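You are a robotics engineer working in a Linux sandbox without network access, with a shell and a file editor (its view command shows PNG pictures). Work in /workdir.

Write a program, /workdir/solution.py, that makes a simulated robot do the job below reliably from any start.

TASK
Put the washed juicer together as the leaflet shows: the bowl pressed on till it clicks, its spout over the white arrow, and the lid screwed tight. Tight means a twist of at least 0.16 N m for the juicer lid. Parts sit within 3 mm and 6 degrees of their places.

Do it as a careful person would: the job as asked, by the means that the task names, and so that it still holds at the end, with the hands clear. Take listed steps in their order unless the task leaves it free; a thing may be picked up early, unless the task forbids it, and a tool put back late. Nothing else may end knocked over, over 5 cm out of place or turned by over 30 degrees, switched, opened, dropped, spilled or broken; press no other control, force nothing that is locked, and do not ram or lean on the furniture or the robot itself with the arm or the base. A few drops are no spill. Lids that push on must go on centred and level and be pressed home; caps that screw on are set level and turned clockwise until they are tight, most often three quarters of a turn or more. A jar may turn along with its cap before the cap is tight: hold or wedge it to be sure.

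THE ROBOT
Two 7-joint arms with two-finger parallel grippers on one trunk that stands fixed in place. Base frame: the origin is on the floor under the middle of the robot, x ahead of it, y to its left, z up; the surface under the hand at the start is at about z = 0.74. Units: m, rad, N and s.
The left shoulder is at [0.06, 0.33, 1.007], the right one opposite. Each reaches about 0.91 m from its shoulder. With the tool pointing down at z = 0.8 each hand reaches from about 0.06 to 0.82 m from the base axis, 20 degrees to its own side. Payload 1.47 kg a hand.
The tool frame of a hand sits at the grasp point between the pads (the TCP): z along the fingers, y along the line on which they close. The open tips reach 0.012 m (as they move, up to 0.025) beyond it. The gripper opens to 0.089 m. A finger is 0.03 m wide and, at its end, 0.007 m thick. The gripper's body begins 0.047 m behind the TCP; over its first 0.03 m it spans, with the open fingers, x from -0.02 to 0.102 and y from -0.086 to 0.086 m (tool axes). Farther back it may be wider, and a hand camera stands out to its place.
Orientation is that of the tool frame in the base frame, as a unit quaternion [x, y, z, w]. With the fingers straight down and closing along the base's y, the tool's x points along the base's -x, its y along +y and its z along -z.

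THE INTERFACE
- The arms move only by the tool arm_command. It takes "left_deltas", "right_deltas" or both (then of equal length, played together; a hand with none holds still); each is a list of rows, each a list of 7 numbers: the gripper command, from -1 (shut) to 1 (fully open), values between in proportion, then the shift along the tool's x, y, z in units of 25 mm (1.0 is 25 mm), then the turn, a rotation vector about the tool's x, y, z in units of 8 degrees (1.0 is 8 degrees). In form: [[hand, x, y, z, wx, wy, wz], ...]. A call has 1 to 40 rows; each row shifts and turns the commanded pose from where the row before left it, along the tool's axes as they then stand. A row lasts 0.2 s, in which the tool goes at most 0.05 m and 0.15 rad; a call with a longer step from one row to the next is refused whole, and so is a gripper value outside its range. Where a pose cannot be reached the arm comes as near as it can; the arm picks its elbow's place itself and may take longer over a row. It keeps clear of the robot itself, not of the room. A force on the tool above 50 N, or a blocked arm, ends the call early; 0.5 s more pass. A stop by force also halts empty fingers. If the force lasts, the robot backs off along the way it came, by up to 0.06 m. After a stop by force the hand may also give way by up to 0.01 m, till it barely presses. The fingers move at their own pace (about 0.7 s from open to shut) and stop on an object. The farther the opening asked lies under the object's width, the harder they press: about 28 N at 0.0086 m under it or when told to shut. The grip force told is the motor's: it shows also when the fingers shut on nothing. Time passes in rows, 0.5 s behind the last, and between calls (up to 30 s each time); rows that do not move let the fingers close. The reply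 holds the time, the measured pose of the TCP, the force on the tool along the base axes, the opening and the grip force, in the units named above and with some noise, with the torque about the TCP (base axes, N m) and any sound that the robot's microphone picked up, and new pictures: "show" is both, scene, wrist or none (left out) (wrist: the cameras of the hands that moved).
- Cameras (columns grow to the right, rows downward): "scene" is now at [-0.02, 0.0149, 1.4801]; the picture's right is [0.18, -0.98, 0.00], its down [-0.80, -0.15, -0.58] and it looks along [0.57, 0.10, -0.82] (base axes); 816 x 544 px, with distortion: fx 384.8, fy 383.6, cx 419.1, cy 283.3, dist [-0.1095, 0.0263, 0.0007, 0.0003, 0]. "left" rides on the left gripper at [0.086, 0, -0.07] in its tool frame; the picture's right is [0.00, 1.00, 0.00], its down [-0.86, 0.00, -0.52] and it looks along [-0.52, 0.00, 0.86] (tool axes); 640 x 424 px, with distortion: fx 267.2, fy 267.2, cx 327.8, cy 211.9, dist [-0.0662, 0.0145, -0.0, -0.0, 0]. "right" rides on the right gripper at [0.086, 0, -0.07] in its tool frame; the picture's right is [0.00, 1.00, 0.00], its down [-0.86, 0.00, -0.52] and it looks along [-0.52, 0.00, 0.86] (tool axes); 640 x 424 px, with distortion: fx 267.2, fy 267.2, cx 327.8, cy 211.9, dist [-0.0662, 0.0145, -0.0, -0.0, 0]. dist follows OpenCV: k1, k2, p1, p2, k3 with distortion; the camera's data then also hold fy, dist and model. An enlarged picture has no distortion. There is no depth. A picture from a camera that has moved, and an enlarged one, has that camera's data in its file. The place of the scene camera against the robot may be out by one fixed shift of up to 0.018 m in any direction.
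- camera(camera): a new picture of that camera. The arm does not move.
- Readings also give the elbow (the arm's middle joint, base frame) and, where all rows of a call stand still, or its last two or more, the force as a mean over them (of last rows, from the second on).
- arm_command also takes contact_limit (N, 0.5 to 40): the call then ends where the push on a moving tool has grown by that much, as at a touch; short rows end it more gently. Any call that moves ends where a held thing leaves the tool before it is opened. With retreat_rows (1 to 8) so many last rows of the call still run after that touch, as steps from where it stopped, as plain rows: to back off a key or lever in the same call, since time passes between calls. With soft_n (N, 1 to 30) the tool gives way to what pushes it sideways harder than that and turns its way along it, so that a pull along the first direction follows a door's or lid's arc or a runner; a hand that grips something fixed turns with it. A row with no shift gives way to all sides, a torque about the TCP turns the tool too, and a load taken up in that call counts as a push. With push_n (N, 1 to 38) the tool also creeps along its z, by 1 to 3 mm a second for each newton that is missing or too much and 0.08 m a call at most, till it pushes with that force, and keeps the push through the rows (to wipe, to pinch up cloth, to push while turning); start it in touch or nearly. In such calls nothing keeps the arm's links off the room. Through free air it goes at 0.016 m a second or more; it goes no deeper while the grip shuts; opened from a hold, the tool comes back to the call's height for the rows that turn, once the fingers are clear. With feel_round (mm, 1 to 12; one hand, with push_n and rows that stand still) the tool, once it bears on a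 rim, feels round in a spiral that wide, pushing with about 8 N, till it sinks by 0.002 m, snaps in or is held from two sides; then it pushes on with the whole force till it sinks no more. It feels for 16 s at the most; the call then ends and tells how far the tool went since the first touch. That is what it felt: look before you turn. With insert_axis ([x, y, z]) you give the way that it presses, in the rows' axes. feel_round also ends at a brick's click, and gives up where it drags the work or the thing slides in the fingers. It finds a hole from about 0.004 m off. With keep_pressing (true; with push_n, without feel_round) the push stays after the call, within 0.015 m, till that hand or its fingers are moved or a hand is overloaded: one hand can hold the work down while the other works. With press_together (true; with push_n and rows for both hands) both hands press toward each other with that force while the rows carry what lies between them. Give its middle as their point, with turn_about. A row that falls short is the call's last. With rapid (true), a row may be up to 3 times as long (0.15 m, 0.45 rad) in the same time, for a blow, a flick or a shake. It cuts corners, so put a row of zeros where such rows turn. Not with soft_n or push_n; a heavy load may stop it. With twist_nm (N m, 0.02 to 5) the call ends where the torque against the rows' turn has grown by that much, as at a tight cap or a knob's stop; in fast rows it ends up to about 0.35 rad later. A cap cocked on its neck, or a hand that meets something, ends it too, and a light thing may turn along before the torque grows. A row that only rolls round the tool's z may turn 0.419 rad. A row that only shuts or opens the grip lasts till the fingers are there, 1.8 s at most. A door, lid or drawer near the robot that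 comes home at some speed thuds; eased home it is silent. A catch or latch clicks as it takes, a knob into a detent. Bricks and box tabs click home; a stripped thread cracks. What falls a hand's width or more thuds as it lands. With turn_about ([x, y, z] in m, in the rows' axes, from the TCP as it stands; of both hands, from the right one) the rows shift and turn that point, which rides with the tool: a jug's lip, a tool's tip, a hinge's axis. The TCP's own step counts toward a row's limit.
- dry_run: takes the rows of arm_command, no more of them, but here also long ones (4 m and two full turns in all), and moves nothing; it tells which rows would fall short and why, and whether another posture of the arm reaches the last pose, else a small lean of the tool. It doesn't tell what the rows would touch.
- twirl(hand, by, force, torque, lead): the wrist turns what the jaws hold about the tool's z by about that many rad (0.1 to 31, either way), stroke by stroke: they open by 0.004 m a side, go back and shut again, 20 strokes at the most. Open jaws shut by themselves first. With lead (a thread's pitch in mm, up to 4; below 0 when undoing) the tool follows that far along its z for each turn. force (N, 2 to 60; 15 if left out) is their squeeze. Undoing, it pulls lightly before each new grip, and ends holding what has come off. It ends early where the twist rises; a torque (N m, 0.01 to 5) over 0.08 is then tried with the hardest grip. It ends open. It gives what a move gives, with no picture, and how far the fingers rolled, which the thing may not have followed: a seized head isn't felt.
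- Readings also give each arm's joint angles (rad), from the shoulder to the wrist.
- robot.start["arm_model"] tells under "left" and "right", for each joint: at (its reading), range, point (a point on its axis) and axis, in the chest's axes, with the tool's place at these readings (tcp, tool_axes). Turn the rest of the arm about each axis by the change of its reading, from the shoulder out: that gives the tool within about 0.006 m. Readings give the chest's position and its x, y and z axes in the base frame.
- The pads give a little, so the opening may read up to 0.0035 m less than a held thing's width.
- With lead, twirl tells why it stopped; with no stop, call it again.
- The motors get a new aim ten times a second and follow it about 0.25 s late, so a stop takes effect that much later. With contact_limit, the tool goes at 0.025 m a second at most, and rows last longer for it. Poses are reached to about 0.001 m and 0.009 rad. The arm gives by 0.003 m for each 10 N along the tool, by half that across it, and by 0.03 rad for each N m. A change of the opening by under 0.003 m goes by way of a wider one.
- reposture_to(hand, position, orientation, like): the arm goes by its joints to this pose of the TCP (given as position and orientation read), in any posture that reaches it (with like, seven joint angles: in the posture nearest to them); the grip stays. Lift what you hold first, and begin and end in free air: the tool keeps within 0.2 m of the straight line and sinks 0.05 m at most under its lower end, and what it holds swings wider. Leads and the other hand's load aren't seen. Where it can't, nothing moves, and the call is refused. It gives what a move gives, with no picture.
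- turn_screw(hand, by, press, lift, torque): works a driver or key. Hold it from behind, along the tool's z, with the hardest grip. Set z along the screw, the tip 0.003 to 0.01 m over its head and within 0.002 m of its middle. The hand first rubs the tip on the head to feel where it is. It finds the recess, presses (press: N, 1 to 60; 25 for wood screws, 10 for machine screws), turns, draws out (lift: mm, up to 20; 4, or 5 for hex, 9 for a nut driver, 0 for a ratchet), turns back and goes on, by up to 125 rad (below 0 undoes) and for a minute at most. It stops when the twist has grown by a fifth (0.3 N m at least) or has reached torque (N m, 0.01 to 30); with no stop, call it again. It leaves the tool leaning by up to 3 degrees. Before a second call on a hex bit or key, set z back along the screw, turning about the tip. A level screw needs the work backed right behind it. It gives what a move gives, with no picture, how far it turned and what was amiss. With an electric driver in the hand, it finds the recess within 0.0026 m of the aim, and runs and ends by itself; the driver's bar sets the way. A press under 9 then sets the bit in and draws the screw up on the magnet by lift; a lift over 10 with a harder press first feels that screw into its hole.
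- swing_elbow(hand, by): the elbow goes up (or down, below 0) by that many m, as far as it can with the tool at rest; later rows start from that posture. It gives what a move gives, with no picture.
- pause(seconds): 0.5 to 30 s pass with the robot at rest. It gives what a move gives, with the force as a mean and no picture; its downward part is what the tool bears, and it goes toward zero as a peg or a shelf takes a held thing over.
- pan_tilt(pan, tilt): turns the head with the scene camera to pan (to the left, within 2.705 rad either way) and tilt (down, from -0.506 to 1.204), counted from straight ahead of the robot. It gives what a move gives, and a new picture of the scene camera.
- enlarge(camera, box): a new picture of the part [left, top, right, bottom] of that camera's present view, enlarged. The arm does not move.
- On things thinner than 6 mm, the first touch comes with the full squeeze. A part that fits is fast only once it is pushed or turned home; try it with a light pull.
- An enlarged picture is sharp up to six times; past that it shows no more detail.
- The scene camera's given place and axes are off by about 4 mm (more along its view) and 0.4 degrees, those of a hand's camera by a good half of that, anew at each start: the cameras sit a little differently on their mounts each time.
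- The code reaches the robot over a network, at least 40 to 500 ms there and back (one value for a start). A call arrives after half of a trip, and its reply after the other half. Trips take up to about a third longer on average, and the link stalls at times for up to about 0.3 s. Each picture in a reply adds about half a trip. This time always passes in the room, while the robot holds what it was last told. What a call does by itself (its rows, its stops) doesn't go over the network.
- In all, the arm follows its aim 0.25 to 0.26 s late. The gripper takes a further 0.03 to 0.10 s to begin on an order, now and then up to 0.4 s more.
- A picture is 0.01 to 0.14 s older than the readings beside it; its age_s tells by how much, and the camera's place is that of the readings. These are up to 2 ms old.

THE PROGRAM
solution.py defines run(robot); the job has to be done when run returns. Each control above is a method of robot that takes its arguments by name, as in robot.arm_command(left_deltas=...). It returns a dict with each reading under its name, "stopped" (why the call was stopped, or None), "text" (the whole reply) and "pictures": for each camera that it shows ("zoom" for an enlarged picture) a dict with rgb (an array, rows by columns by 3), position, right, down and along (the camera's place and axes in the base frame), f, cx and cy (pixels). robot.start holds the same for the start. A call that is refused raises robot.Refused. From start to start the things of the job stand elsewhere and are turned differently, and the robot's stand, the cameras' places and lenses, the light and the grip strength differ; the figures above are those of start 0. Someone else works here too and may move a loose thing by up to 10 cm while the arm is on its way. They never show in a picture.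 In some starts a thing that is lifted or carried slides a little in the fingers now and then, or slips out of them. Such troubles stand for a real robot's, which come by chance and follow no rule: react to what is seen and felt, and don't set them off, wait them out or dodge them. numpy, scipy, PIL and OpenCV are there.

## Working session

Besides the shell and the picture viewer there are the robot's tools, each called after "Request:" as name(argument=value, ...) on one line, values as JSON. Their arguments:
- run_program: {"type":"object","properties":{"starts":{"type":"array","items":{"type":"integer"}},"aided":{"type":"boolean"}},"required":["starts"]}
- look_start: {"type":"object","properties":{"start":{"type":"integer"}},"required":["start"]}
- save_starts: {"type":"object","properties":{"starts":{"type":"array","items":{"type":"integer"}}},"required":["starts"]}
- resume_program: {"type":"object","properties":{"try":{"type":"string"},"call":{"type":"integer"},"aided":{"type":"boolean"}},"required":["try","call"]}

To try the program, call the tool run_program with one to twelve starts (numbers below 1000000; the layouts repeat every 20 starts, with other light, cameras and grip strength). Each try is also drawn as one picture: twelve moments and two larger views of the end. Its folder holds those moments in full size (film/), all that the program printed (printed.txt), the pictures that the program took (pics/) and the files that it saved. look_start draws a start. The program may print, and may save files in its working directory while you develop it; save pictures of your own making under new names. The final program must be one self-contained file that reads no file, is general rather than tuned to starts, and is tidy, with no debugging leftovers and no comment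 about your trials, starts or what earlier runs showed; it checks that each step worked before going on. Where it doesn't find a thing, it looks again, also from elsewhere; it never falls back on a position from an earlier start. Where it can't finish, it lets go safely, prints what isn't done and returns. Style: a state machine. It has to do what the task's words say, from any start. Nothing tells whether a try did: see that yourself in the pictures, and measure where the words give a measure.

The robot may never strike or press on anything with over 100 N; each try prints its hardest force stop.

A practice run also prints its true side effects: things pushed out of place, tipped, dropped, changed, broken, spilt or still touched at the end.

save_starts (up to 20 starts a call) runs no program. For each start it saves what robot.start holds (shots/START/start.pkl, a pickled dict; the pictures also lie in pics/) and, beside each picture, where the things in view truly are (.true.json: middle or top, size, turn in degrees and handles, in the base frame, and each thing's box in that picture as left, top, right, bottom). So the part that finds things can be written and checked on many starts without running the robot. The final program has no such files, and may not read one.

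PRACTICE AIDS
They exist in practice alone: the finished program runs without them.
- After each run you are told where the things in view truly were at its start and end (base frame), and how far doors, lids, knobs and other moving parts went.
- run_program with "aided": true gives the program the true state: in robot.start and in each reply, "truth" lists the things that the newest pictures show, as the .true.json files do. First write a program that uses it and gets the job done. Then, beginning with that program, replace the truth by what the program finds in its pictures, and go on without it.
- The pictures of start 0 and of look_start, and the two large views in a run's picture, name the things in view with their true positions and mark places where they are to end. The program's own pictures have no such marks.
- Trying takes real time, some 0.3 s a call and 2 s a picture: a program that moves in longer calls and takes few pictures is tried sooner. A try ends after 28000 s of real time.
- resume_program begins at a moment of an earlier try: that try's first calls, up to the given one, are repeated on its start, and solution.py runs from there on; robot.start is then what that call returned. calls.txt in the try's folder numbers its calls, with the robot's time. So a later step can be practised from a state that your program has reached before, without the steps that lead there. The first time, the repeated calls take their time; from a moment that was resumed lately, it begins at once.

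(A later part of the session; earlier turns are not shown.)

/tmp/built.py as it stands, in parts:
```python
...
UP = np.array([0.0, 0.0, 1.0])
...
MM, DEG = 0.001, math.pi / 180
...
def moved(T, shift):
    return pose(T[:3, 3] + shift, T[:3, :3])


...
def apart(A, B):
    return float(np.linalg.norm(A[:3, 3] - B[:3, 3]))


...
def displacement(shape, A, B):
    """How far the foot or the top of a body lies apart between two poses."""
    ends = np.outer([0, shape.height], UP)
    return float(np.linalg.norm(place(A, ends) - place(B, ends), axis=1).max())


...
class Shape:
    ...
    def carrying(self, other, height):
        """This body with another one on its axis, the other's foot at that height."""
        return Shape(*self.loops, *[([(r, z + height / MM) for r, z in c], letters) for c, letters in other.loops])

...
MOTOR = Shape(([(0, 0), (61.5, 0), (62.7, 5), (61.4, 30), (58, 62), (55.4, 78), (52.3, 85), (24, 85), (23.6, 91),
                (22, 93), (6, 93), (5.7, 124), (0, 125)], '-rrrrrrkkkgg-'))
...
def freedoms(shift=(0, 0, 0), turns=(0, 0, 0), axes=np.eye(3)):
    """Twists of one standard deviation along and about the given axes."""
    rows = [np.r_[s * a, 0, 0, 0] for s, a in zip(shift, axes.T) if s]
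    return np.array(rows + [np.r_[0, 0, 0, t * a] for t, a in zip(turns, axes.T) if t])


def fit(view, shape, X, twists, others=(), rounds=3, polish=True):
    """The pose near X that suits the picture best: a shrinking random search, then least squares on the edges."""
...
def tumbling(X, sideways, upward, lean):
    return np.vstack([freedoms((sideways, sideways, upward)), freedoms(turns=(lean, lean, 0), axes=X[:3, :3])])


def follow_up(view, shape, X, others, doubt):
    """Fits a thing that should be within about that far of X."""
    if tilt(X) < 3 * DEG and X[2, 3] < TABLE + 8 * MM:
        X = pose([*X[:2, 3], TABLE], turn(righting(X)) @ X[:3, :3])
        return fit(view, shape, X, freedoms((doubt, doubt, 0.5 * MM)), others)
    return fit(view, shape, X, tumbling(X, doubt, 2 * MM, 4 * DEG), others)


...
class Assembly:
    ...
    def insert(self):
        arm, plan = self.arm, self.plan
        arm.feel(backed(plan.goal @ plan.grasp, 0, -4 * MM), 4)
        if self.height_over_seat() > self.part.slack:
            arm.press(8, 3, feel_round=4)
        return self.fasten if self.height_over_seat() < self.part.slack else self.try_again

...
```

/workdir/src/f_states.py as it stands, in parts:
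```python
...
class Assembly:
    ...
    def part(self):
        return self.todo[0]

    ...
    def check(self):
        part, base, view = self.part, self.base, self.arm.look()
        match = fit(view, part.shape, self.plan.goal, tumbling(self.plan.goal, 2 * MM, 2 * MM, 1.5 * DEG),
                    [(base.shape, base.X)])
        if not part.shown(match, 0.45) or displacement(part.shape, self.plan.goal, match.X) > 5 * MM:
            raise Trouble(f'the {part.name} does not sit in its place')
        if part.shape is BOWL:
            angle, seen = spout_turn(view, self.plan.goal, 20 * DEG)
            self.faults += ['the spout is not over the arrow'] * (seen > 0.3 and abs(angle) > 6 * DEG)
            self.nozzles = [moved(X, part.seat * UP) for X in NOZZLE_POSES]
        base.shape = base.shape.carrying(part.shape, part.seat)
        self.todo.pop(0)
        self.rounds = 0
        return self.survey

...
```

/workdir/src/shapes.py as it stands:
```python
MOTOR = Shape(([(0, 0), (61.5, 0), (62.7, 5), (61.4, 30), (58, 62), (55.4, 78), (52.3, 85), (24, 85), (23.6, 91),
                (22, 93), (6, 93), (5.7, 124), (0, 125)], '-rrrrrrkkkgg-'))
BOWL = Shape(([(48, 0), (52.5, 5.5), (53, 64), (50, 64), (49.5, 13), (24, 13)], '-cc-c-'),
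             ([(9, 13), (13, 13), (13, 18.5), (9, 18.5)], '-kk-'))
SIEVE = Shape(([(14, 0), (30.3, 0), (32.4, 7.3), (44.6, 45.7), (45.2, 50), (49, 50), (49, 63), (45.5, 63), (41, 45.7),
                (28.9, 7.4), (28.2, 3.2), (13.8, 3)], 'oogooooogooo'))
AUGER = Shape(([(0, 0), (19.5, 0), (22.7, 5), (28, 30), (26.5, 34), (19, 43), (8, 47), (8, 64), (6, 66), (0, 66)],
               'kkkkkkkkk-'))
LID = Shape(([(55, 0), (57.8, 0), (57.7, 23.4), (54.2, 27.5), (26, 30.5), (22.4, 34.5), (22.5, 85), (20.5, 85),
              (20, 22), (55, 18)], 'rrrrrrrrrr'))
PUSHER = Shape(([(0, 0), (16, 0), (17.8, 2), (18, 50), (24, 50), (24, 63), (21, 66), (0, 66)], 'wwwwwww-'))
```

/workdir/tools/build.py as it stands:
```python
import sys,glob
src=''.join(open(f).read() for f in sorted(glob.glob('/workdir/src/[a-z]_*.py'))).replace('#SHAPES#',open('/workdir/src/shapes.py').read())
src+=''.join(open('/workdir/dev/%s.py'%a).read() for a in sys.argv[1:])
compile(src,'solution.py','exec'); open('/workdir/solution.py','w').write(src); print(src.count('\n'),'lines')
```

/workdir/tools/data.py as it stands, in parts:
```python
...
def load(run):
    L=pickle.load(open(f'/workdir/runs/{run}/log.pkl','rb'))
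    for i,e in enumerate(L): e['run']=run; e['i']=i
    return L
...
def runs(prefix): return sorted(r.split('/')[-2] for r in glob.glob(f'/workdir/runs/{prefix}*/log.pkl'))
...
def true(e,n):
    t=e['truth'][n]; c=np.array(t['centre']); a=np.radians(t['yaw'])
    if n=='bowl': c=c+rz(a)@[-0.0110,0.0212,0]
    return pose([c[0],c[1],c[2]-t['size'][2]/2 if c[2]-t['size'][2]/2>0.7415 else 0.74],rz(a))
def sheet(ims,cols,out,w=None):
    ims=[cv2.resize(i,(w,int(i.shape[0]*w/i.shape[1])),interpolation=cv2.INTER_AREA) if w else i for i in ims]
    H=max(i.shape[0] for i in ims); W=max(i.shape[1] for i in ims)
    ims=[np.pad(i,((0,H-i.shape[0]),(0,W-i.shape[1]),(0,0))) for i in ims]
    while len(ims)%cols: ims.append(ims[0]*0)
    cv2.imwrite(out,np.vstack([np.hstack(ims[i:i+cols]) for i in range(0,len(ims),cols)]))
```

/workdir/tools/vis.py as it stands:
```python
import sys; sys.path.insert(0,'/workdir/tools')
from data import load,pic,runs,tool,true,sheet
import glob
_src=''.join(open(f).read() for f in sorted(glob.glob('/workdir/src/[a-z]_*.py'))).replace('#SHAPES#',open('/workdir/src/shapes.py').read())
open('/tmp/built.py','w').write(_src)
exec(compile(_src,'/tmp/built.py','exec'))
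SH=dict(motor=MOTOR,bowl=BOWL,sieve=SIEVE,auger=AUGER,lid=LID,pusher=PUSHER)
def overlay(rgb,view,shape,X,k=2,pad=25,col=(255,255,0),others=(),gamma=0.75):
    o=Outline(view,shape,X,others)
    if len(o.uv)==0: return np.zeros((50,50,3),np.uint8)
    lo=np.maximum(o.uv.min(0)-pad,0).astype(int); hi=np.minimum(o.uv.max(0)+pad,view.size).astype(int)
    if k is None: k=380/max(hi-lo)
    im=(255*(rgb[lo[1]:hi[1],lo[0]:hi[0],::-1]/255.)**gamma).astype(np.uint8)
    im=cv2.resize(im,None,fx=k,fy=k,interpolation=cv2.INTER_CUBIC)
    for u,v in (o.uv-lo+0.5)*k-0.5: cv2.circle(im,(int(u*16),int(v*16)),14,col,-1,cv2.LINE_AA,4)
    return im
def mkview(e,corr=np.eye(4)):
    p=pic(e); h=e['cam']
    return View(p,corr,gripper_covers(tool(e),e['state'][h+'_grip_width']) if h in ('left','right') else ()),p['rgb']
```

Request:
run_program(starts=[0,11], aided=true)

```text
start 0: the program ran to its end; ended at 128 s after 66 calls; force stops 0; side effects: none; picture: runs/018_start0/film.png
truly, at the start (base frame, m): juicer sieve middle [0.64, -0.172, 0.771], turned 91.0 degrees; juicer auger middle [0.716, -0.052, 0.773], turned -37.0 degrees; juicer pusher middle [0.43, -0.172, 0.773], turned 73.0 degrees; juicer bowl middle [0.569, 0.221, 0.772], turned 49.0 degrees; juicer lid middle [0.406, 0.021, 0.782], turned 59.0 degrees; blue bottle hood middle [0.465, 0.365, 0.762], turned 90.0 degrees; juicer motor middle [0.57, -0.025, 0.802], turned -90.0 degrees; pink bottle hood middle [0.555, 0.365, 0.762], turned 90.0 degrees; yellow bottle hood middle [0.645, 0.365, 0.762], turned 90.0 degrees; yellow bottle collar middle [0.455, 0.455, 0.751], turned 90.0 degrees; blue bottle collar middle [0.545, 0.455, 0.751], turned 90.0 degrees
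truly, at the end (base frame, m): juicer sieve middle [0.64, -0.172, 0.771], turned 91.0 degrees; juicer auger middle [0.716, -0.052, 0.773], turned -37.0 degrees; juicer pusher middle [0.43, -0.172, 0.773], turned 73.0 degrees; juicer bowl middle [0.549, -0.036, 0.857], turned -89.0 degrees; juicer lid middle [0.406, 0.021, 0.782], turned 59.0 degrees; juicer motor middle [0.57, -0.025, 0.802], turned -90.0 degrees; juicer leaflet middle [0.885, -0.046, 0.873], turned -91.0 degrees; mineral cartridge middle [0.605, -0.675, 0.785], turned 90.0 degrees; filter seal middle [0.53, -0.815, 0.76], turned 90.0 degrees; sediment cartridge middle [0.655, -0.605, 0.785], turned 90.0 degrees; filter seal middle [0.53, -0.89, 0.76], turned 90.0 degrees; seal board middle [0.53, -0.89, 0.749], turned -90.0 degrees
carry: the part slipped out of the fingers
CRASH

start 11: the program ran to its end; ended at 159 s after 100 calls; force stops 0; side effects: none; picture: runs/018_start11/film.png
truly, at the start (base frame, m): juicer sieve middle [0.768, -0.221, 0.771], turned -52.0 degrees; juicer auger middle [0.635, -0.236, 0.773], turned -121.0 degrees; juicer pusher middle [0.537, -0.085, 0.773], turned 112.0 degrees; juicer bowl middle [0.706, 0.184, 0.772], turned 178.0 degrees; juicer lid middle [0.516, 0.08, 0.782], turned -93.0 degrees; juicer motor middle [0.67, -0.075, 0.802], turned -90.0 degrees; blue bottle hood middle [0.565, 0.315, 0.762], turned 90.0 degrees
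truly, at the end (base frame, m): juicer sieve middle [0.768, -0.221, 0.771], turned -52.0 degrees; juicer auger middle [0.635, -0.236, 0.773], turned -121.0 degrees; juicer pusher middle [0.537, -0.085, 0.773], turned 112.0 degrees; juicer bowl middle [0.649, -0.086, 0.857], turned -90.0 degrees; juicer lid middle [0.516, 0.08, 0.782], turned -93.0 degrees; yellow bottle collar middle [0.555, 0.405, 0.751], turned 90.0 degrees
survey: the motor is not to be seen
survey: the motor is not to be seen
survey: the motor is not to be seen
survey: the motor is not to be seen
survey: the motor is not to be seen
survey: the motor is not to be seen
survey: the motor is not to be seen
survey: the motor is not to be seen
survey: the motor is not to be seen
survey: the motor is not to be seen
survey: the motor is not to be seen
Not done: the sieve is not in its place; the auger is not in its place; the lid is not in its place; the pusher is not in its place.
```

View /tmp/s.png

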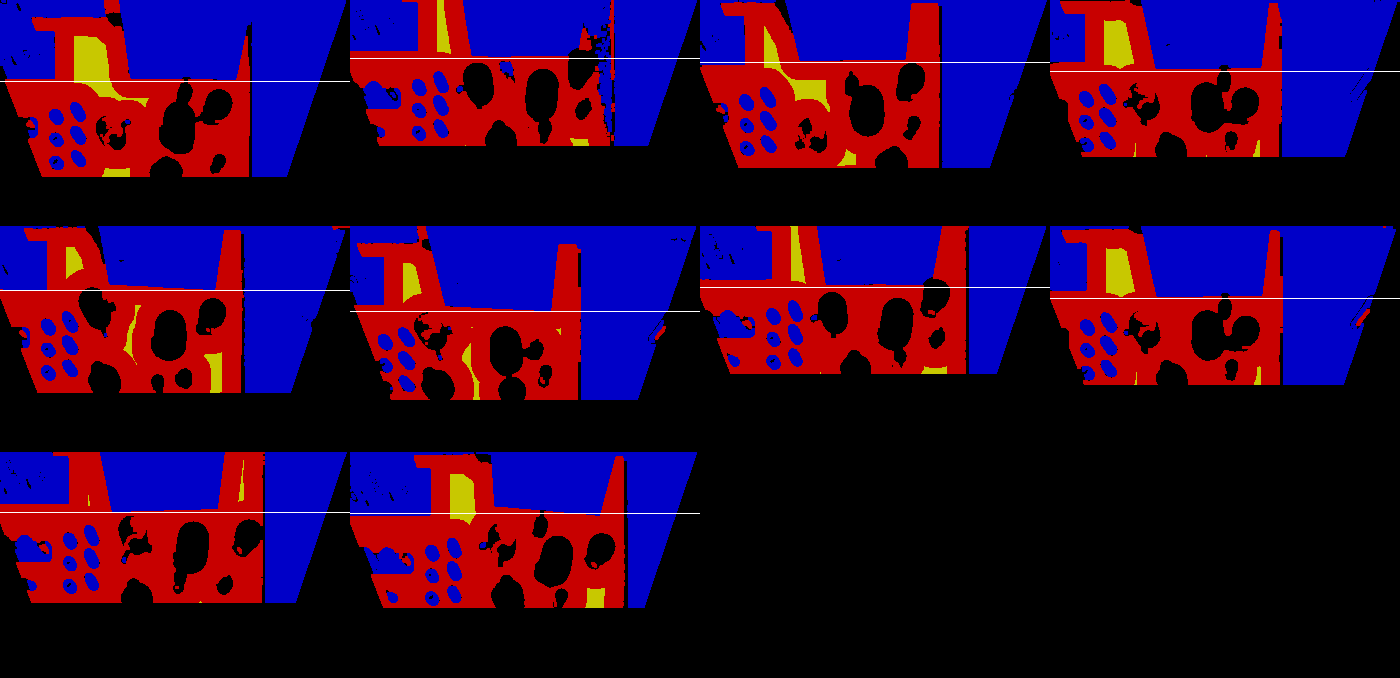

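```bash
cd /workdir; cat runs/018_start0/trace.txt | cut -c1-190; head -22 runs/018_start11/trace.txt | cut -c1-190
```

```text
  4    8.6 survey   bowl   l at [534 236 771] t0 err [-11.8   9.9  -0.8] t0 yaw -0.3 leaflet 0.774 (1.5s)
  5    8.6 read_arr bowl   l at [534 236 771] t0 err [-11.8   9.9  -0.8] t0 yaw -0.3 motor [560.7 -16.7 740. ] 0.1 (0.1s)
 19   49.6 calibrat bowl   r at [534 236 771] t0 err [-11.8   9.9  -0.8] t0 yaw -0.3 motor [569.2 -25.6 740. ] 0.1 (0.6s)
 23   61.8 survey   bowl   r at [547 229 772] t0 err [1.5 2.6 0.1] t0 yaw -0.3 leaflet 0.786 (0.5s)
 24   61.8 choose   bowl   l at [547 229 772] t0 plan c0.2 seat1 lam0 lean 0/0 roll 1.8/-0.1 goal [ 0.57 -0.03  0.82] t0 (0.1s)
 26   66.9 approach bowl   l at [546 227 772] t0 err [0.4 0.6 0.1] t0 yaw -0.2 (0.1s)
 31   75.0 close_in bowl   l at [546 227 772] t0 err [ 0.6  0.2 -0.1] t0 yaw 0.1 (0.2s)
 34   78.5 take_hol bowl   l at [548 226 780] t0 err [ 0.6 -1.1  0.8] t0 yaw -1.0 w 4.8 over -77.2 (0.1s)
 36   81.2     .. arm_command [] stopped in row 9 (left hand): the held thing left the tool; the commanded pose is now the measured one
 36   81.2   !! carry Trouble('the part slipped out of the fingers')
 36   81.2 carry    bowl   l at [549 226 772] t0 (0.0s)
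 38   85.8 recover  bowl   l (0.0s)
 42   92.5 survey   bowl   l at [617 232 772] t0 err [ 2.8  2.1 -0.1] t0 yaw -0.2 leaflet 0.790 (0.7s)
 43   92.5 choose   bowl   l at [617 232 772] t0 plan c0.2 seat1 lam0 lean 0/0 roll 1.8/-0.1 goal [ 0.57 -0.03  0.82] t0 (0.1s)
 45   98.4 approach bowl   l at [615 230 772] t0 err [ 1.1 -0.3  0.2] t0 yaw -0.3 (0.1s)
 50  106.7 close_in bowl   l at [615 230 772] t0 err [ 1.1 -0.6  0. ] t0 yaw -0.1 (0.2s)
 53  109.9 take_hol bowl   l at [616 228 780] t1 err [ 0.1 -2.1  0.2] t0 yaw -0.1 w 4.8 over -76.8 (0.1s)
 55  115.8 carry    bowl   l at [520  23 912] t1 w 4.8 over 55.0 (0.0s)
 62  123.5 align    bowl   l at [569 -24 868] t1 w 4.8 over 11.0 (0.3s)
 63  125.0     .. arm_command ['heard: snap'] stopped in row 4 (left hand): the force on the tool changed by as much as was asked; the commanded pose now lies on the row's line
 63  125.0 insert   bowl   l at [569 -24 857] t1 w 4.8 over 0.2 (0.0s)
 63  125.0 press_bo bowl   l at [569 -24 857] t1 w 4.8 over 0.2 (0.0s)
 65  127.8 release  bowl   l at [617 230 772] t0 (0.0s)
 66  127.8   !! check TypeError("can't multiply sequence by non-int of type 'numpy.bool'")
 66  127.8 check    bowl   l at [617 230 772] t0 err [ 46.6 254.2 -85. ] t0 yaw 135.9 (0.1s)
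 66  127.8 Traceback (most recent call last):
  File "solution.py", line 1516, in run
    try: _watch(Assembly,spy)(spy).run()
         ~~~~~~~~~~~~~~~~~~~~~~~~~~~~~^^
  File "solution.py", line 1014, in run
    state = state()
  File "solution.py", line 1490, in g
    return nxt or f(self)
                  ~^^^^^^
  File "solution.py", line 1401, in check
    self.faults += ['the spout is not over the arrow'] * (seen > 0.3 and abs(angle) > 6 * DEG)
                   ~~~~~~~~~~~~~~~~~~~~~~~~~~~~~~~~~~~~^~~~~~~~~~~~~~~~~~~~~~~~~~~~~~~~~~~~~~~
TypeError: can't multiply sequence by non-int of type 'numpy.bool'

  4    8.1 survey   bowl   l at [719 171 771] t0 err [ 2.5  9.  -0.9] t0 yaw 0.3 leaflet 0.862 (1.3s)
  5    8.1 read_arr bowl   l at [719 171 771] t0 err [ 2.5  9.  -0.9] t0 yaw 0.3 motor [677.8 -65.4 740. ] -0.2 (0.1s)
 19   47.2 calibrat bowl   r at [719 171 771] t0 err [ 2.5  9.  -0.9] t0 yaw 0.3 motor [669.7 -74.8 740. ] -0.2 (0.6s)
 23   58.2 survey   bowl   r at [718 163 772] t0 err [ 1.8  0.2 -0. ] t0 yaw 0.4 leaflet 0.862 (0.5s)
 24   58.2 choose   bowl   l at [718 163 772] t0 plan c0.7 seat1 lam20 lean 20/20 roll -1.0/1.2 goal [ 0.67 -0.07  0.82] t0 (0.1s)
 26   63.5 approach bowl   l at [716 161 772] t0 err [ 0.1 -1.1  0.2] t0 yaw -0.2 (0.1s)
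 30   69.2 close_in bowl   l at [651 158 772] t0 err [-0.8 -0.2 -0.3] t0 yaw -1.0 (0.5s)
 31   69.2 choose   bowl   l at [651 158 772] t0 plan c0.6 seat1 lam10 lean 10/10 roll -1.0/0.8 goal [ 0.67 -0.07  0.82] t0 (0.1s)
 33   70.7 approach bowl   l at [651 157 772] t0 err [-0.3 -0.8  0.3] t0 yaw -0.9 (0.1s)
 38   78.0 close_in bowl   l at [651 158 772] t0 err [-0.9 -0.4 -0.1] t0 yaw -0.4 (0.2s)
 41   80.5 take_hol bowl   l at [653 157 779] t1 err [ 0.8  0.7 -1. ] t1 yaw -2.3 w 5.3 over -78.0 (0.1s)
 43   84.7 carry    bowl   l at [603 -92 913] t1 w 5.3 over 55.8 (0.0s)
 50   91.1 align    bowl   l at [669 -75 867] t0 w 5.3 over 9.8 (0.3s)
 51   92.6     .. arm_command ['heard: snap'] stopped in row 4 (left hand): the force on the tool changed by as much as was asked; the commanded pose now lies on the row's line
 51   92.6 insert   bowl   l at [669 -74 857] t0 w 5.3 over -0.1 (0.0s)
 51   92.6 press_bo bowl   l at [669 -74 857] t0 w 5.3 over -0.1 (0.0s)
 53   95.4 release  bowl   l at [652 157 772] t0 (0.0s)
 54   95.4 check    bowl   l (0.1s)
 60  107.7   !! survey Trouble('the motor is not to be seen')
 60  107.7 survey   sieve  l at [ 768 -222  772] t0 err [ 0.2 -0.7  0.6] t0 leaflet 0.862 (0.6s)
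 60  107.7 recover  sieve  l at [ 768 -222  772] t0 (0.0s)
 64  112.8   !! survey Trouble('the motor is not to be seen')
```

```bash
cd /workdir; wc -l src/*; cat > /tmp/t11.py <<'E'
import sys; sys.path.insert(0,'/workdir/tools')
from vis import *
import pickle,collections
C=pickle.load(open('/workdir/tools/cams2.pkl','rb'))
SEAT=dict(bowl=.085,sieve=.099,auger=.1045,lid=.140,pusher=.1745); ST={}; s=MOTOR; B={}
for m in SEAT: B[m]=s; s=s.carrying(SH[m],SEAT[m]); ST[m]=s
S=collections.defaultdict(list); ims=[]
for r in runs('016'):
    L=load(r); v,_=mkview(L[2]); M=true(L[3],'motor'); a=follow_up(mkview(L[1])[0],MOTOR,M,(),0.012).X; sh=(M-fit(v,MOTOR,a,freedoms((0.002,0.002,0.015),axes=v.T[:3,:3]),rounds=4).X)[:3,3]
    for i,e in enumerate(L):
        n=e['name']
        if e['tag']=='survey' and n and L[i-1]['tag']=='left':
            v,rgb=mkview(e); v.T=moved(v.T,sh); m=follow_up(v,ST[n],M,(),0.005); S['survey',n].append([m.edges,m.colour,apart(m.X,M)*1e3])
            X=moved(M,SEAT[n]*UP); m=fit(v,SH[n],X,tumbling(X,0.002,0.002,0.02),[(B[n],M)]); S['survey-part',n].append([m.edges,m.colour,displacement(SH[n],m.X,X)*1e3])
            if r=='016_start11': ims.append(overlay(rgb,v,ST[n],M,None))
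        if e['tag']=='left':
            v,rgb=mkview(e,C[r,e['cam']]); X=moved(M,SEAT[n]*UP); m=fit(v,SH[n],X,tumbling(X,0.002,0.002,0.02),[(B[n],M)]); S['left',n].append([m.edges,m.colour,displacement(SH[n],m.X,X)*1e3])
            if r=='016_start11': ims.append(overlay(rgb,v,SH[n],m.X,None,others=[(B[n],M)]))
for k in sorted(S): A=np.array(S[k]); print(k,'edges %.2f %.2f col %.2f %.2f d %.1f'%(A[:,0].min(),np.median(A[:,0]),A[:,1].min(),np.median(A[:,1]),A[:,2].max()))
sheet(ims[::2]+ims[1::2],5,'/tmp/s.png')
E
python3 /tmp/t11.py
```

```text
  101 src/a_geometry.py
  322 src/b_vision.py
  150 src/c_finding.py
  169 src/d_arms.py
  234 src/e_planning.py
  467 src/f_states.py
   11 src/shapes.py
 1454 total
('left', 'auger') edges 0.32 0.35 col 0.87 0.99 d 3.1
('left', 'bowl') edges 0.38 0.41 col 0.93 0.96 d 1.7
('left', 'lid') edges 0.54 0.55 col 0.86 0.88 d 2.2
('left', 'pusher') edges 0.57 0.60 col 0.70 0.97 d 3.3
('left', 'sieve') edges 0.61 0.63 col 0.65 0.69 d 2.1
('survey', 'auger') edges 0.39 0.42 col 0.66 0.68 d 2.8
('survey', 'bowl') edges 0.29 0.33 col 0.56 0.60 d 3.8
('survey', 'lid') edges 0.38 0.44 col 0.66 0.70 d 2.5
('survey', 'pusher') edges 0.38 0.43 col 0.69 0.71 d 2.3
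('survey', 'sieve') edges 0.39 0.43 col 0.65 0.67 d 2.7
('survey-part', 'auger') edges 0.17 0.30 col 0.83 0.84 d 1.6
('survey-part', 'bowl') edges 0.27 0.30 col 0.86 0.90 d 2.3
('survey-part', 'lid') edges 0.50 0.57 col 0.86 0.90 d 1.7
('survey-part', 'pusher') edges 0.42 0.52 col 0.96 0.99 d 1.7
('survey-part', 'sieve') edges 0.47 0.52 col 0.73 0.85 d 1.9
```

View /tmp/s.png

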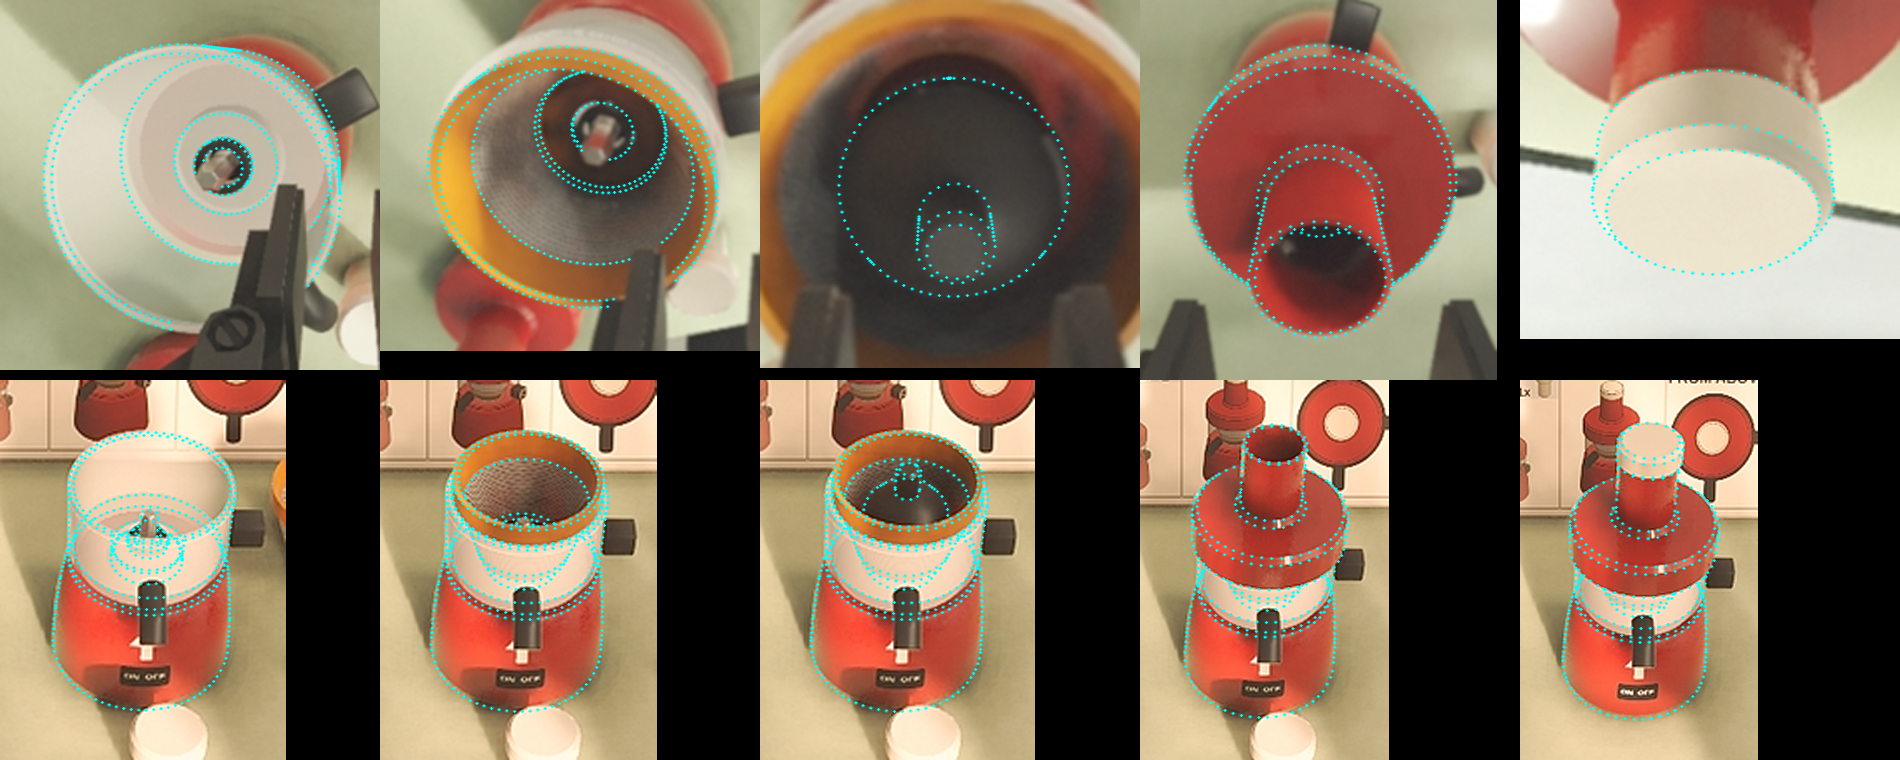

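```bash
cd /workdir; python3 - <<'E'
s=open('src/f_states.py').read()
s=s.replace("""            self.faults += ['the spout is not over the arrow'] * (seen > 0.3 and abs(angle) > 6 * DEG)
""","""            if seen > 0.3 and abs(angle) > 6 * DEG:
                self.faults.append('the spout is not over the arrow')
""")
s=s.replace("        base.shape = base.shape.carrying(part.shape, part.seat)\n","        base.shape, base.edges = base.shape.carrying(part.shape, part.seat), min(base.edges, part.edges)\n")
open('src/f_states.py','w').write(s)
E
python3 tools/build.py wrap
```

```text
1519 lines
```

Request:
run_program(starts=[11,3,5,15], aided=true)

```text
start 11: the program ran to its end; ended at 276 s after 160 calls; force stops 1, the hardest at 50 N; side effects: none; picture: runs/019_start11/film.png
truly, at the start (base frame, m): juicer sieve middle [0.768, -0.221, 0.771], turned -52.0 degrees; juicer auger middle [0.635, -0.236, 0.773], turned -121.0 degrees; juicer pusher middle [0.537, -0.085, 0.773], turned 112.0 degrees; juicer bowl middle [0.706, 0.184, 0.772], turned 178.0 degrees; juicer lid middle [0.516, 0.08, 0.782], turned -93.0 degrees; juicer motor middle [0.67, -0.075, 0.802], turned -90.0 degrees; blue bottle hood middle [0.565, 0.315, 0.762], turned 90.0 degrees
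truly, at the end (base frame, m): juicer sieve middle [0.538, -0.193, 0.784], turned 35.0 degrees; juicer auger middle [0.535, -0.192, 0.792], turned -19.0 degrees; juicer pusher middle [0.537, -0.085, 0.773], turned 112.0 degrees; juicer bowl middle [0.524, -0.213, 0.772], turned -65.0 degrees; juicer lid middle [0.538, -0.194, 0.837], turned -75.0 degrees; yellow bottle collar middle [0.555, 0.405, 0.751], turned 90.0 degrees; blue baby bottle middle [0.565, 0.925, 0.8], turned -130.0 degrees
tighten_lid: the lid does not get tight
set_down: stopped in row 2 (right hand): the force on the tool passed its limit at 50 N (the readings are from after the stop); the commanded pose is now the measured one
choose: no way to take hold of the lid
choose: no way to take hold of the lid
choose: no way to take hold of the lid
Not done: the lid is not in its place; the pusher is not in its place.

start 3: the program ran to its end; ended at 357 s after 190 calls; force stops 0; side effects: none; picture: runs/019_start3/film.png
truly, at the start (base frame, m): juicer sieve middle [0.411, 0.052, 0.771], turned -40.0 degrees; juicer auger middle [0.593, -0.04, 0.773], turned -14.0 degrees; juicer pusher middle [0.482, -0.071, 0.773], turned -97.0 degrees; juicer bowl middle [0.63, 0.342, 0.772], turned -74.0 degrees; juicer lid middle [0.457, 0.343, 0.782], turned 168.0 degrees; blue bottle hood middle [0.465, 0.465, 0.762], turned 90.0 degrees; juicer motor middle [0.57, 0.075, 0.802], turned -90.0 degrees; pink bottle hood middle [0.555, 0.465, 0.762], turned 90.0 degrees; yellow bottle collar middle [0.455, 0.555, 0.751], turned 90.0 degrees; yellow bottle hood middle [0.645, 0.465, 0.762], turned 90.0 degrees
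truly, at the end (base frame, m): juicer sieve middle [0.569, 0.076, 0.87], turned -23.0 degrees; juicer pusher middle [0.571, 0.076, 0.947], turned -112.0 degrees; juicer bowl middle [0.548, 0.064, 0.857], turned -90.0 degrees; juicer lid middle [0.57, 0.075, 0.922], turned 135.0 degrees; yellow bottle collar middle [0.455, 0.555, 0.751], turned 90.0 degrees; blue bottle hood middle [0.465, 0.465, 0.762], turned 90.0 degrees; filter seal middle [0.53, -0.715, 0.76], turned 90.0 degrees; blue bottle collar middle [0.545, 0.555, 0.751], turned 90.0 degrees; mineral cartridge middle [0.605, -0.575, 0.785], turned 90.0 degrees; pink bottle hood middle [0.555, 0.465, 0.762], turned 90.0 degrees; filter seal middle [0.53, -0.79, 0.76], turned 90.0 degrees; seal board middle [0.53, -0.79, 0.749], turned -90.0 degrees; sediment cartridge middle [0.655, -0.505, 0.785], turned 90.0 degrees; baby bottle caddy middle [0.595, 0.775, 0.76], turned -90.0 degrees; pink bottle collar middle [0.635, 0.555, 0.751], turned 90.0 degrees; filter seal middle [0.53, -0.865, 0.76], turned 90.0 degrees
check: the sieve does not sit in its place
The juicer is put together.

start 5: the program ran to its end; ended at 285 s after 163 calls; force stops 0; side effects: none; picture: runs/019_start5/film.png
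truly, at the start (base frame, m): juicer sieve middle [0.657, -0.291, 0.771], turned -168.0 degrees; juicer auger middle [0.776, -0.072, 0.773], turned -39.0 degrees; juicer pusher middle [0.48, -0.142, 0.773], turned -170.0 degrees; juicer bowl middle [0.688, 0.098, 0.772], turned 174.0 degrees; juicer lid middle [0.511, 0.055, 0.782], turned 82.0 degrees; juicer motor middle [0.62, -0.125, 0.802], turned -90.0 degrees; blue bottle hood middle [0.515, 0.265, 0.762], turned 90.0 degrees
truly, at the end (base frame, m): juicer sieve middle [0.62, -0.125, 0.87], turned -153.0 degrees; juicer auger middle [0.62, -0.124, 0.877], turned -33.0 degrees; juicer pusher middle [0.621, -0.123, 0.947], turned 145.0 degrees; juicer bowl middle [0.598, -0.136, 0.857], turned -91.0 degrees; juicer lid middle [0.62, -0.125, 0.922], turned 53.0 degrees; blue baby bottle middle [0.515, 0.875, 0.8], turned -130.0 degrees; baby bottle caddy middle [0.645, 0.575, 0.76], turned -90.0 degrees; pink baby bottle middle [0.6, 0.875, 0.8], turned 90.0 degrees; mineral cartridge middle [0.655, -0.775, 0.785], turned 90.0 degrees; yellow bottle collar middle [0.505, 0.355, 0.751], turned 90.0 degrees; sediment cartridge middle [0.705, -0.705, 0.785], turned 90.0 degrees
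The juicer is put together.

start 15: the program ran to its end; ended at 177 s after 91 calls; force stops 0; side effects: none; picture: runs/019_start15/film.png
truly, at the start (base frame, m): juicer sieve middle [0.628, -0.065, 0.771], turned 17.0 degrees; juicer auger middle [0.745, 0.012, 0.773], turned -56.0 degrees; juicer pusher middle [0.493, -0.013, 0.773], turned 2.0 degrees; juicer bowl middle [0.64, 0.336, 0.772], turned 174.0 degrees; juicer lid middle [0.473, 0.218, 0.782], turned -86.0 degrees; blue bottle hood middle [0.515, 0.465, 0.762], turned 90.0 degrees; juicer motor middle [0.62, 0.075, 0.802], turned -90.0 degrees; pink bottle hood middle [0.605, 0.465, 0.762], turned 90.0 degrees
truly, at the end (base frame, m): juicer sieve middle [0.621, 0.075, 0.87], turned 48.0 degrees; juicer auger middle [0.745, 0.012, 0.773], turned -56.0 degrees; juicer pusher middle [0.493, -0.013, 0.773], turned 2.0 degrees; juicer bowl middle [0.598, 0.064, 0.857], turned -90.0 degrees; juicer lid middle [0.473, 0.218, 0.782], turned -86.0 degrees; yellow bottle collar middle [0.505, 0.555, 0.751], turned 90.0 degrees; blue bottle hood middle [0.515, 0.465, 0.762], turned 90.0 degrees; filter seal middle [0.58, -0.715, 0.76], turned 90.0 degrees; blue bottle collar middle [0.595, 0.555, 0.751], turned 90.0 degrees; mineral cartridge middle [0.655, -0.575, 0.785], turned 90.0 degrees; filter seal middle [0.58, -0.79, 0.76], turned 90.0 degrees; pink bottle hood middle [0.605, 0.465, 0.762], turned 90.0 degrees; seal board middle [0.58, -0.79, 0.749], turned -90.0 degrees; filter seal middle [0.58, -0.865, 0.76], turned 90.0 degrees; baby bottle caddy middle [0.645, 0.775, 0.76], turned -90.0 degrees
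choose: no way to take hold of the bowl
choose: no way to take hold of the auger
choose: no way to take hold of the auger
choose: no way to take hold of the auger
choose: no way to take hold of the auger
Not done: the auger is not in its place; the lid is not in its place; the pusher is not in its place.
```

```bash
cd /workdir; tail -n +12 runs/019_start11/trace.txt | grep -v "approach\|close_in" | cut -c1-170 | head -50; echo; grep -B6 -A12 "!! check" runs/019_start3/trace.txt | cut -c1-170; echo; grep -v "approach\|take_h\|carry" runs/019_start15/trace.txt | cut -c1-190 | head -34
```

```text
 44   86.5 insert   bowl   l at [670 -74 856] t0 w 5.9 over -1.5 (0.0s)
 44   86.5 press_bo bowl   l at [670 -74 856] t0 w 5.9 over -1.5 (0.0s)
 46   89.0 release  bowl   l at [717 162 772] t0 (0.0s)
 47   89.0 check    bowl   l (0.1s)
 51   98.1 survey   sieve  l at [ 768 -222  772] t0 err [ 0.3 -0.8  0.5] t0 leaflet 0.862 (0.3s)
 52   98.1 choose   sieve  r at [ 768 -222  772] t0 plan c0.2 seat1 lam0 lean 0/0 roll -1.2/-0.3 goal [ 0.67 -0.08  0.84] t0 (0.1s)
 62  114.4 take_hol sieve  r at [ 766 -220  780] t0 err [ 0.4 -0.3  1.3] t1 w 7.7 over -90.2 (0.1s)
 64  118.2 carry    sieve  r at [598 -77 935] t0 w 7.7 over 64.9 (0.0s)
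 68  121.1 align    sieve  r at [671 -75 932] t0 w 7.7 over 61.2 (0.2s)
 69  125.2 insert   sieve  r at [670 -75 870] t0 w 7.7 over -0.4 (0.0s)
 71  127.7 release  sieve  r at [ 766 -219  772] t0 (0.0s)
 72  127.7 check    sieve  r (0.1s)
 76  134.9 survey   auger  r at [ 634 -238  773] t0 err [-0.8 -2.3  0. ] t0 leaflet 0.862 (0.3s)
 77  134.9 choose   auger  r at [ 634 -238  773] t0 plan c0.3 seat1 lam10 lean 10/10 roll 0.1/0.1 goal [ 0.67 -0.07  0.84] t0 (0.1s)
 87  149.1 take_hol auger  r at [ 635 -237  781] t0 err [ 0.3 -1.1 -0. ] t0 w 15.9 over -96.5 (0.1s)
 89  152.3 carry    auger  r at [ 610 -109  948] t0 w 15.9 over 70.8 (0.0s)
 93  155.3 align    auger  r at [668 -75 945] t0 w 15.9 over 67.5 (0.2s)
 94  159.0 insert   auger  r at [671 -76 893] t0 w 15.9 over 15.5 (0.0s)
 95  160.0     .. arm_command [] stopped in row 3 (right hand): the torque grew by the amount asked; the commanded pose is now the measured one
 96  162.4 key_auge auger  r at [671 -75 878] t0 w 15.9 over 0.9 tq -0.01 (0.0s)
 98  165.6 release  auger  r at [ 634 -237  773] t0 (0.0s)
 99  165.6 check    auger  r (0.1s)
103  173.0 survey   lid    r at [517  80 783] t0 err [0.6 0.  0.6] t0 leaflet 0.862 (0.3s)
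104  173.0 choose   lid    r at [517  80 783] t0 plan c0.6 seat1 lam0 lean 0/0 roll 0.1/0.1 goal [ 0.67 -0.07  0.88] t0 (0.1s)
114  189.6 take_hol lid    r at [517  80 791] t0 err [ 0.  -0.6 -0.4] t0 w 43.9 over -131.9 (0.1s)
116  193.4 carry    lid    r at [ 608 -111  967] t0 w 43.9 over 44.6 (0.0s)
120  196.3 align    lid    r at [669 -75 962] t0 w 43.9 over 39.8 (0.2s)
121  199.0 insert   lid    r at [669 -75 929] t0 w 43.9 over 6.2 (0.0s)
127  221.7     .. arm_command ['heard: pop'] stopped in row 31 (right hand): the torque grew by the amount asked; the commanded pose is now the measured one
127  221.7 screw_li lid    r at [669 -75 922] t0 w 43.6 over -0.8 tq 0.01 (0.0s)
143  246.7   !! tighten_lid Trouble('the lid does not get tight')
143  246.7 tighten_ lid    r at [668 -75 922] t0 w 43.6 over -0.6 tq 0.06 (0.1s)
143  246.7 recover  lid    r at [668 -75 922] t0 w 43.6 over -0.6 (0.0s)
145  248.2 put_back lid    r at [669 -75 933] t0 w 43.6 over 10.1 (0.0s)
146  252.7 carry    lid    r at [ 538 -195  829] t0 w 43.1 over -93.5 (0.0s)
148  254.0     .. arm_command [] stopped in row 2 (right hand): the force on the tool passed its limit at 50 N (the readings are from after the stop); the commande
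148  254.0   !! set_down Trouble('stopped in row 2 (right hand): the force on the tool passed its limit at 50 N (the readings are from after the stop); the commanded pose
148  254.0 set_down lid    r at [ 539 -194  829] t0 err [ 0.9 -0.3 -7.8] t0 w 43.1 over -93.3 (0.1s)
148  254.0 recover  lid    r at [ 539 -194  829] t0 w 43.1 over -93.3 (0.0s)
149  254.9 lower    lid    r at [ 538 -195  829] t0 w 43.1 over -93.3 (0.0s)
151  257.4 let_go   lid    r (0.0s)
156  268.0 survey   lid    r at [ 533 -193  783] t180 err [ -5.4   0.9 -54.2] t0 leaflet 0.862 (2.9s)
156  268.0   !! choose Trouble('no way to take hold of the lid')
156  268.0 choose   lid    r at [ 533 -193  783] t180 plan c0.9 seat0 lam0 lean 180/0 roll -1.0/-0.8 goal [ 0.53 -0.2   0.74] t0 (0.1s)
156  268.0 recover  lid    r at [ 533 -193  783] t180 (0.0s)
158  271.9 survey   lid    r at [ 532 -193  783] t180 err [ -5.5   0.9 -54.2] t0 leaflet 0.862 (2.9s)
158  271.9   !! choose Trouble('no way to take hold of the lid')
158  271.9 choose   lid    r at [ 532 -193  783] t180 plan c0.9 seat0 lam0 lean 180/0 roll -1.0/-0.8 goal [ 0.53 -0.2   0.74] t0 (0.1s)
158  271.9 recover  lid    r at [ 532 -193  783] t180 (0.0s)
160  276.1 survey   lid    r at [ 532 -193  783] t180 err [ -5.6   1.  -54.3] t0 leaflet 0.862 (2.7s)

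 59  116.6 close_in sieve  l at [411  53 772] t0 err [-0.2  0.7  0.6] t0 (0.2s)
 62  119.8 take_hol sieve  l at [409  52 779] t0 err [-0.1 -1.1  1.4] t2 w 7.5 over -91.1 (0.1s)
 64  123.2 carry    sieve  l at [510 112 936] t0 w 6.4 over 65.3 (0.0s)
 68  126.9 align    sieve  l at [569  73 930] t0 w 6.4 over 59.5 (0.2s)
 70  148.0 insert   sieve  l at [565  74 871] t0 w 6.4 over 0.3 (0.0s)
 72  150.9 release  sieve  l at [409  54 772] t0 (0.0s)
 73  150.9   !! check Trouble('the sieve does not sit in its place')
 73  150.9 check    sieve  l at [409  54 772] t0 err [-159.5  -28.3 -104.4] t2 (0.1s)
 75  155.6 recover  sieve  l (0.0s)
 79  163.1 survey   sieve  l at [566  83 881] t1 err [-3.   0.8  4.7] t2 leaflet 0.762 (3.9s)
 80  163.1 choose   sieve  l at [566  83 881] t1 plan c0.0 seat1 lam0 lean 1/0 roll -0.0/-0.0 goal [0.57 0.08 0.84] t0 (0.2s)
 82  172.0 approach sieve  l at [570  83 877] t2 err [0.6 0.8 1.1] t2 (0.1s)
 87  180.2 close_in sieve  l at [569  83 876] t2 err [-0.2  0.5  0. ] t2 (0.3s)
 90  183.4 take_hol sieve  l at [569  81 883] t1 err [-0.1 -2.   0.4] t2 w 6.8 over 12.9 (0.1s)
 92  185.7 carry    sieve  l at [505 105 935] t0 w 6.8 over 64.9 (0.0s)
 96  189.3 align    sieve  l at [570  74 930] t0 w 6.4 over 59.2 (0.3s)
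 97  193.5 insert   sieve  l at [570  75 870] t0 w 6.4 over -0.6 (0.0s)
 99  196.4 release  sieve  l at [569  83 876] t2 (0.0s)
100  196.4 check    sieve  l (0.1s)

  4    8.6 survey   bowl   l at [659  86 900] t51 err [  10.3 -227.4  128.1] t0 yaw -80.1 leaflet 0.798 (4.6s)
  5    8.6 read_arr bowl   l at [659  86 900] t51 err [  10.3 -227.4  128.1] t0 yaw -80.1 motor [630.3  63.3 740. ] -0.2 (0.1s)
 19   53.1 calibrat bowl   r at [659  86 900] t51 err [  10.3 -227.4  128.1] t0 yaw -80.1 motor [621.   75.3 740. ] -0.2 (0.6s)
 23   65.2 survey   bowl   r at [670  95 902] t49 err [  21.  -219.2  129.7] t0 yaw -80.3 leaflet 0.810 (4.0s)
 23   65.2   !! choose Trouble('no way to take hold of the bowl')
 23   65.2 choose   bowl   r at [670  95 902] t49 (0.2s)
 23   65.2 recover  bowl   r at [670  95 902] t49 (0.0s)
 25   71.0 survey   bowl   r at [649 315 773] t0 err [0.7 1.4 1.4] t0 yaw -0.3 leaflet 0.810 (0.9s)
 26   71.0 choose   bowl   l at [649 315 773] t0 plan c0.2 seat1 lam0 lean 0/0 roll -1.8/0.2 goal [0.62 0.08 0.82] t0 (0.1s)
 32   84.0 close_in bowl   l at [711 268 772] t0 err [-0.9  0.1 -0.1] t0 yaw 0.0 (0.4s)
 33   84.0 choose   bowl   l at [711 268 772] t0 plan c0.2 seat1 lam0 lean 0/0 roll -1.2/0.9 goal [0.62 0.08 0.82] t0 (0.1s)
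 40   94.2 close_in bowl   l at [710 269 772] t0 err [-1.1  0.8 -0. ] t0 yaw 0.4 (0.2s)
 52  110.4 align    bowl   l at [621  75 867] t0 w 4.8 over 10.0 (0.3s)
 53  112.1     .. arm_command ['heard: snap'] stopped in row 4 (left hand): the force on the tool changed by as much as was asked; the commanded pose now lies on the row's line
 53  112.1 insert   bowl   l at [620  75 857] t0 w 4.8 over 0.3 (0.0s)
 53  112.1 press_bo bowl   l at [620  75 857] t0 w 4.8 over 0.3 (0.0s)
 55  115.2 release  bowl   l at [708 269 772] t0 (0.0s)
 56  115.2 check    bowl   l (0.1s)
 60  125.8 survey   sieve  l at [628 -64 772] t0 err [0.2 0.5 0.5] t0 leaflet 0.810 (0.4s)
 61  125.8 choose   sieve  l at [628 -64 772] t0 plan c0.0 seat1 lam0 lean 0/0 roll -0.4/-0.0 goal [0.62 0.08 0.84] t0 (0.2s)
 68  141.1 close_in sieve  l at [627 -64 771] t0 err [-0.9  1.1  0.4] t0 (0.2s)
 77  152.2 align    sieve  l at [621  75 931] t1 w 6.7 over 60.2 (0.2s)
 78  156.7 insert   sieve  l at [621  75 870] t1 w 6.7 over -0.9 (0.0s)
 80  159.6 release  sieve  l at [625 -64 772] t0 (0.0s)
 81  159.6 check    sieve  l (0.1s)
 85  169.3 survey   auger  l at [744  12 773] t0 err [-1.2 -0.5 -0. ] t0 leaflet 0.745 (0.3s)
 85  169.3   !! choose Trouble('no way to take hold of the auger')
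 85  169.3 choose   auger  l at [744  12 773] t0 plan c0.0 seat1 lam7 lean 7/7 roll -0.5/0.0 goal [0.62 0.08 0.84] t0 (0.2s)
 85  169.3 recover  auger  l at [744  12 773] t0 (0.0s)
 87  171.5 survey   auger  l at [744  11 773] t0 err [-1.3 -0.5 -0. ] t0 leaflet 0.745 (0.3s)
 87  171.5   !! choose Trouble('no way to take hold of the auger')
 87  171.5 choose   auger  l at [744  11 773] t0 plan c0.0 seat1 lam7 lean 7/7 roll -0.5/0.0 goal [0.62 0.08 0.84] t0 (0.2s)
 87  171.5 recover  auger  l at [744  11 773] t0 (0.0s)
 89  173.7 survey   auger  l at [744  12 773] t0 err [-1.2 -0.5 -0. ] t0 leaflet 0.745 (0.4s)
```

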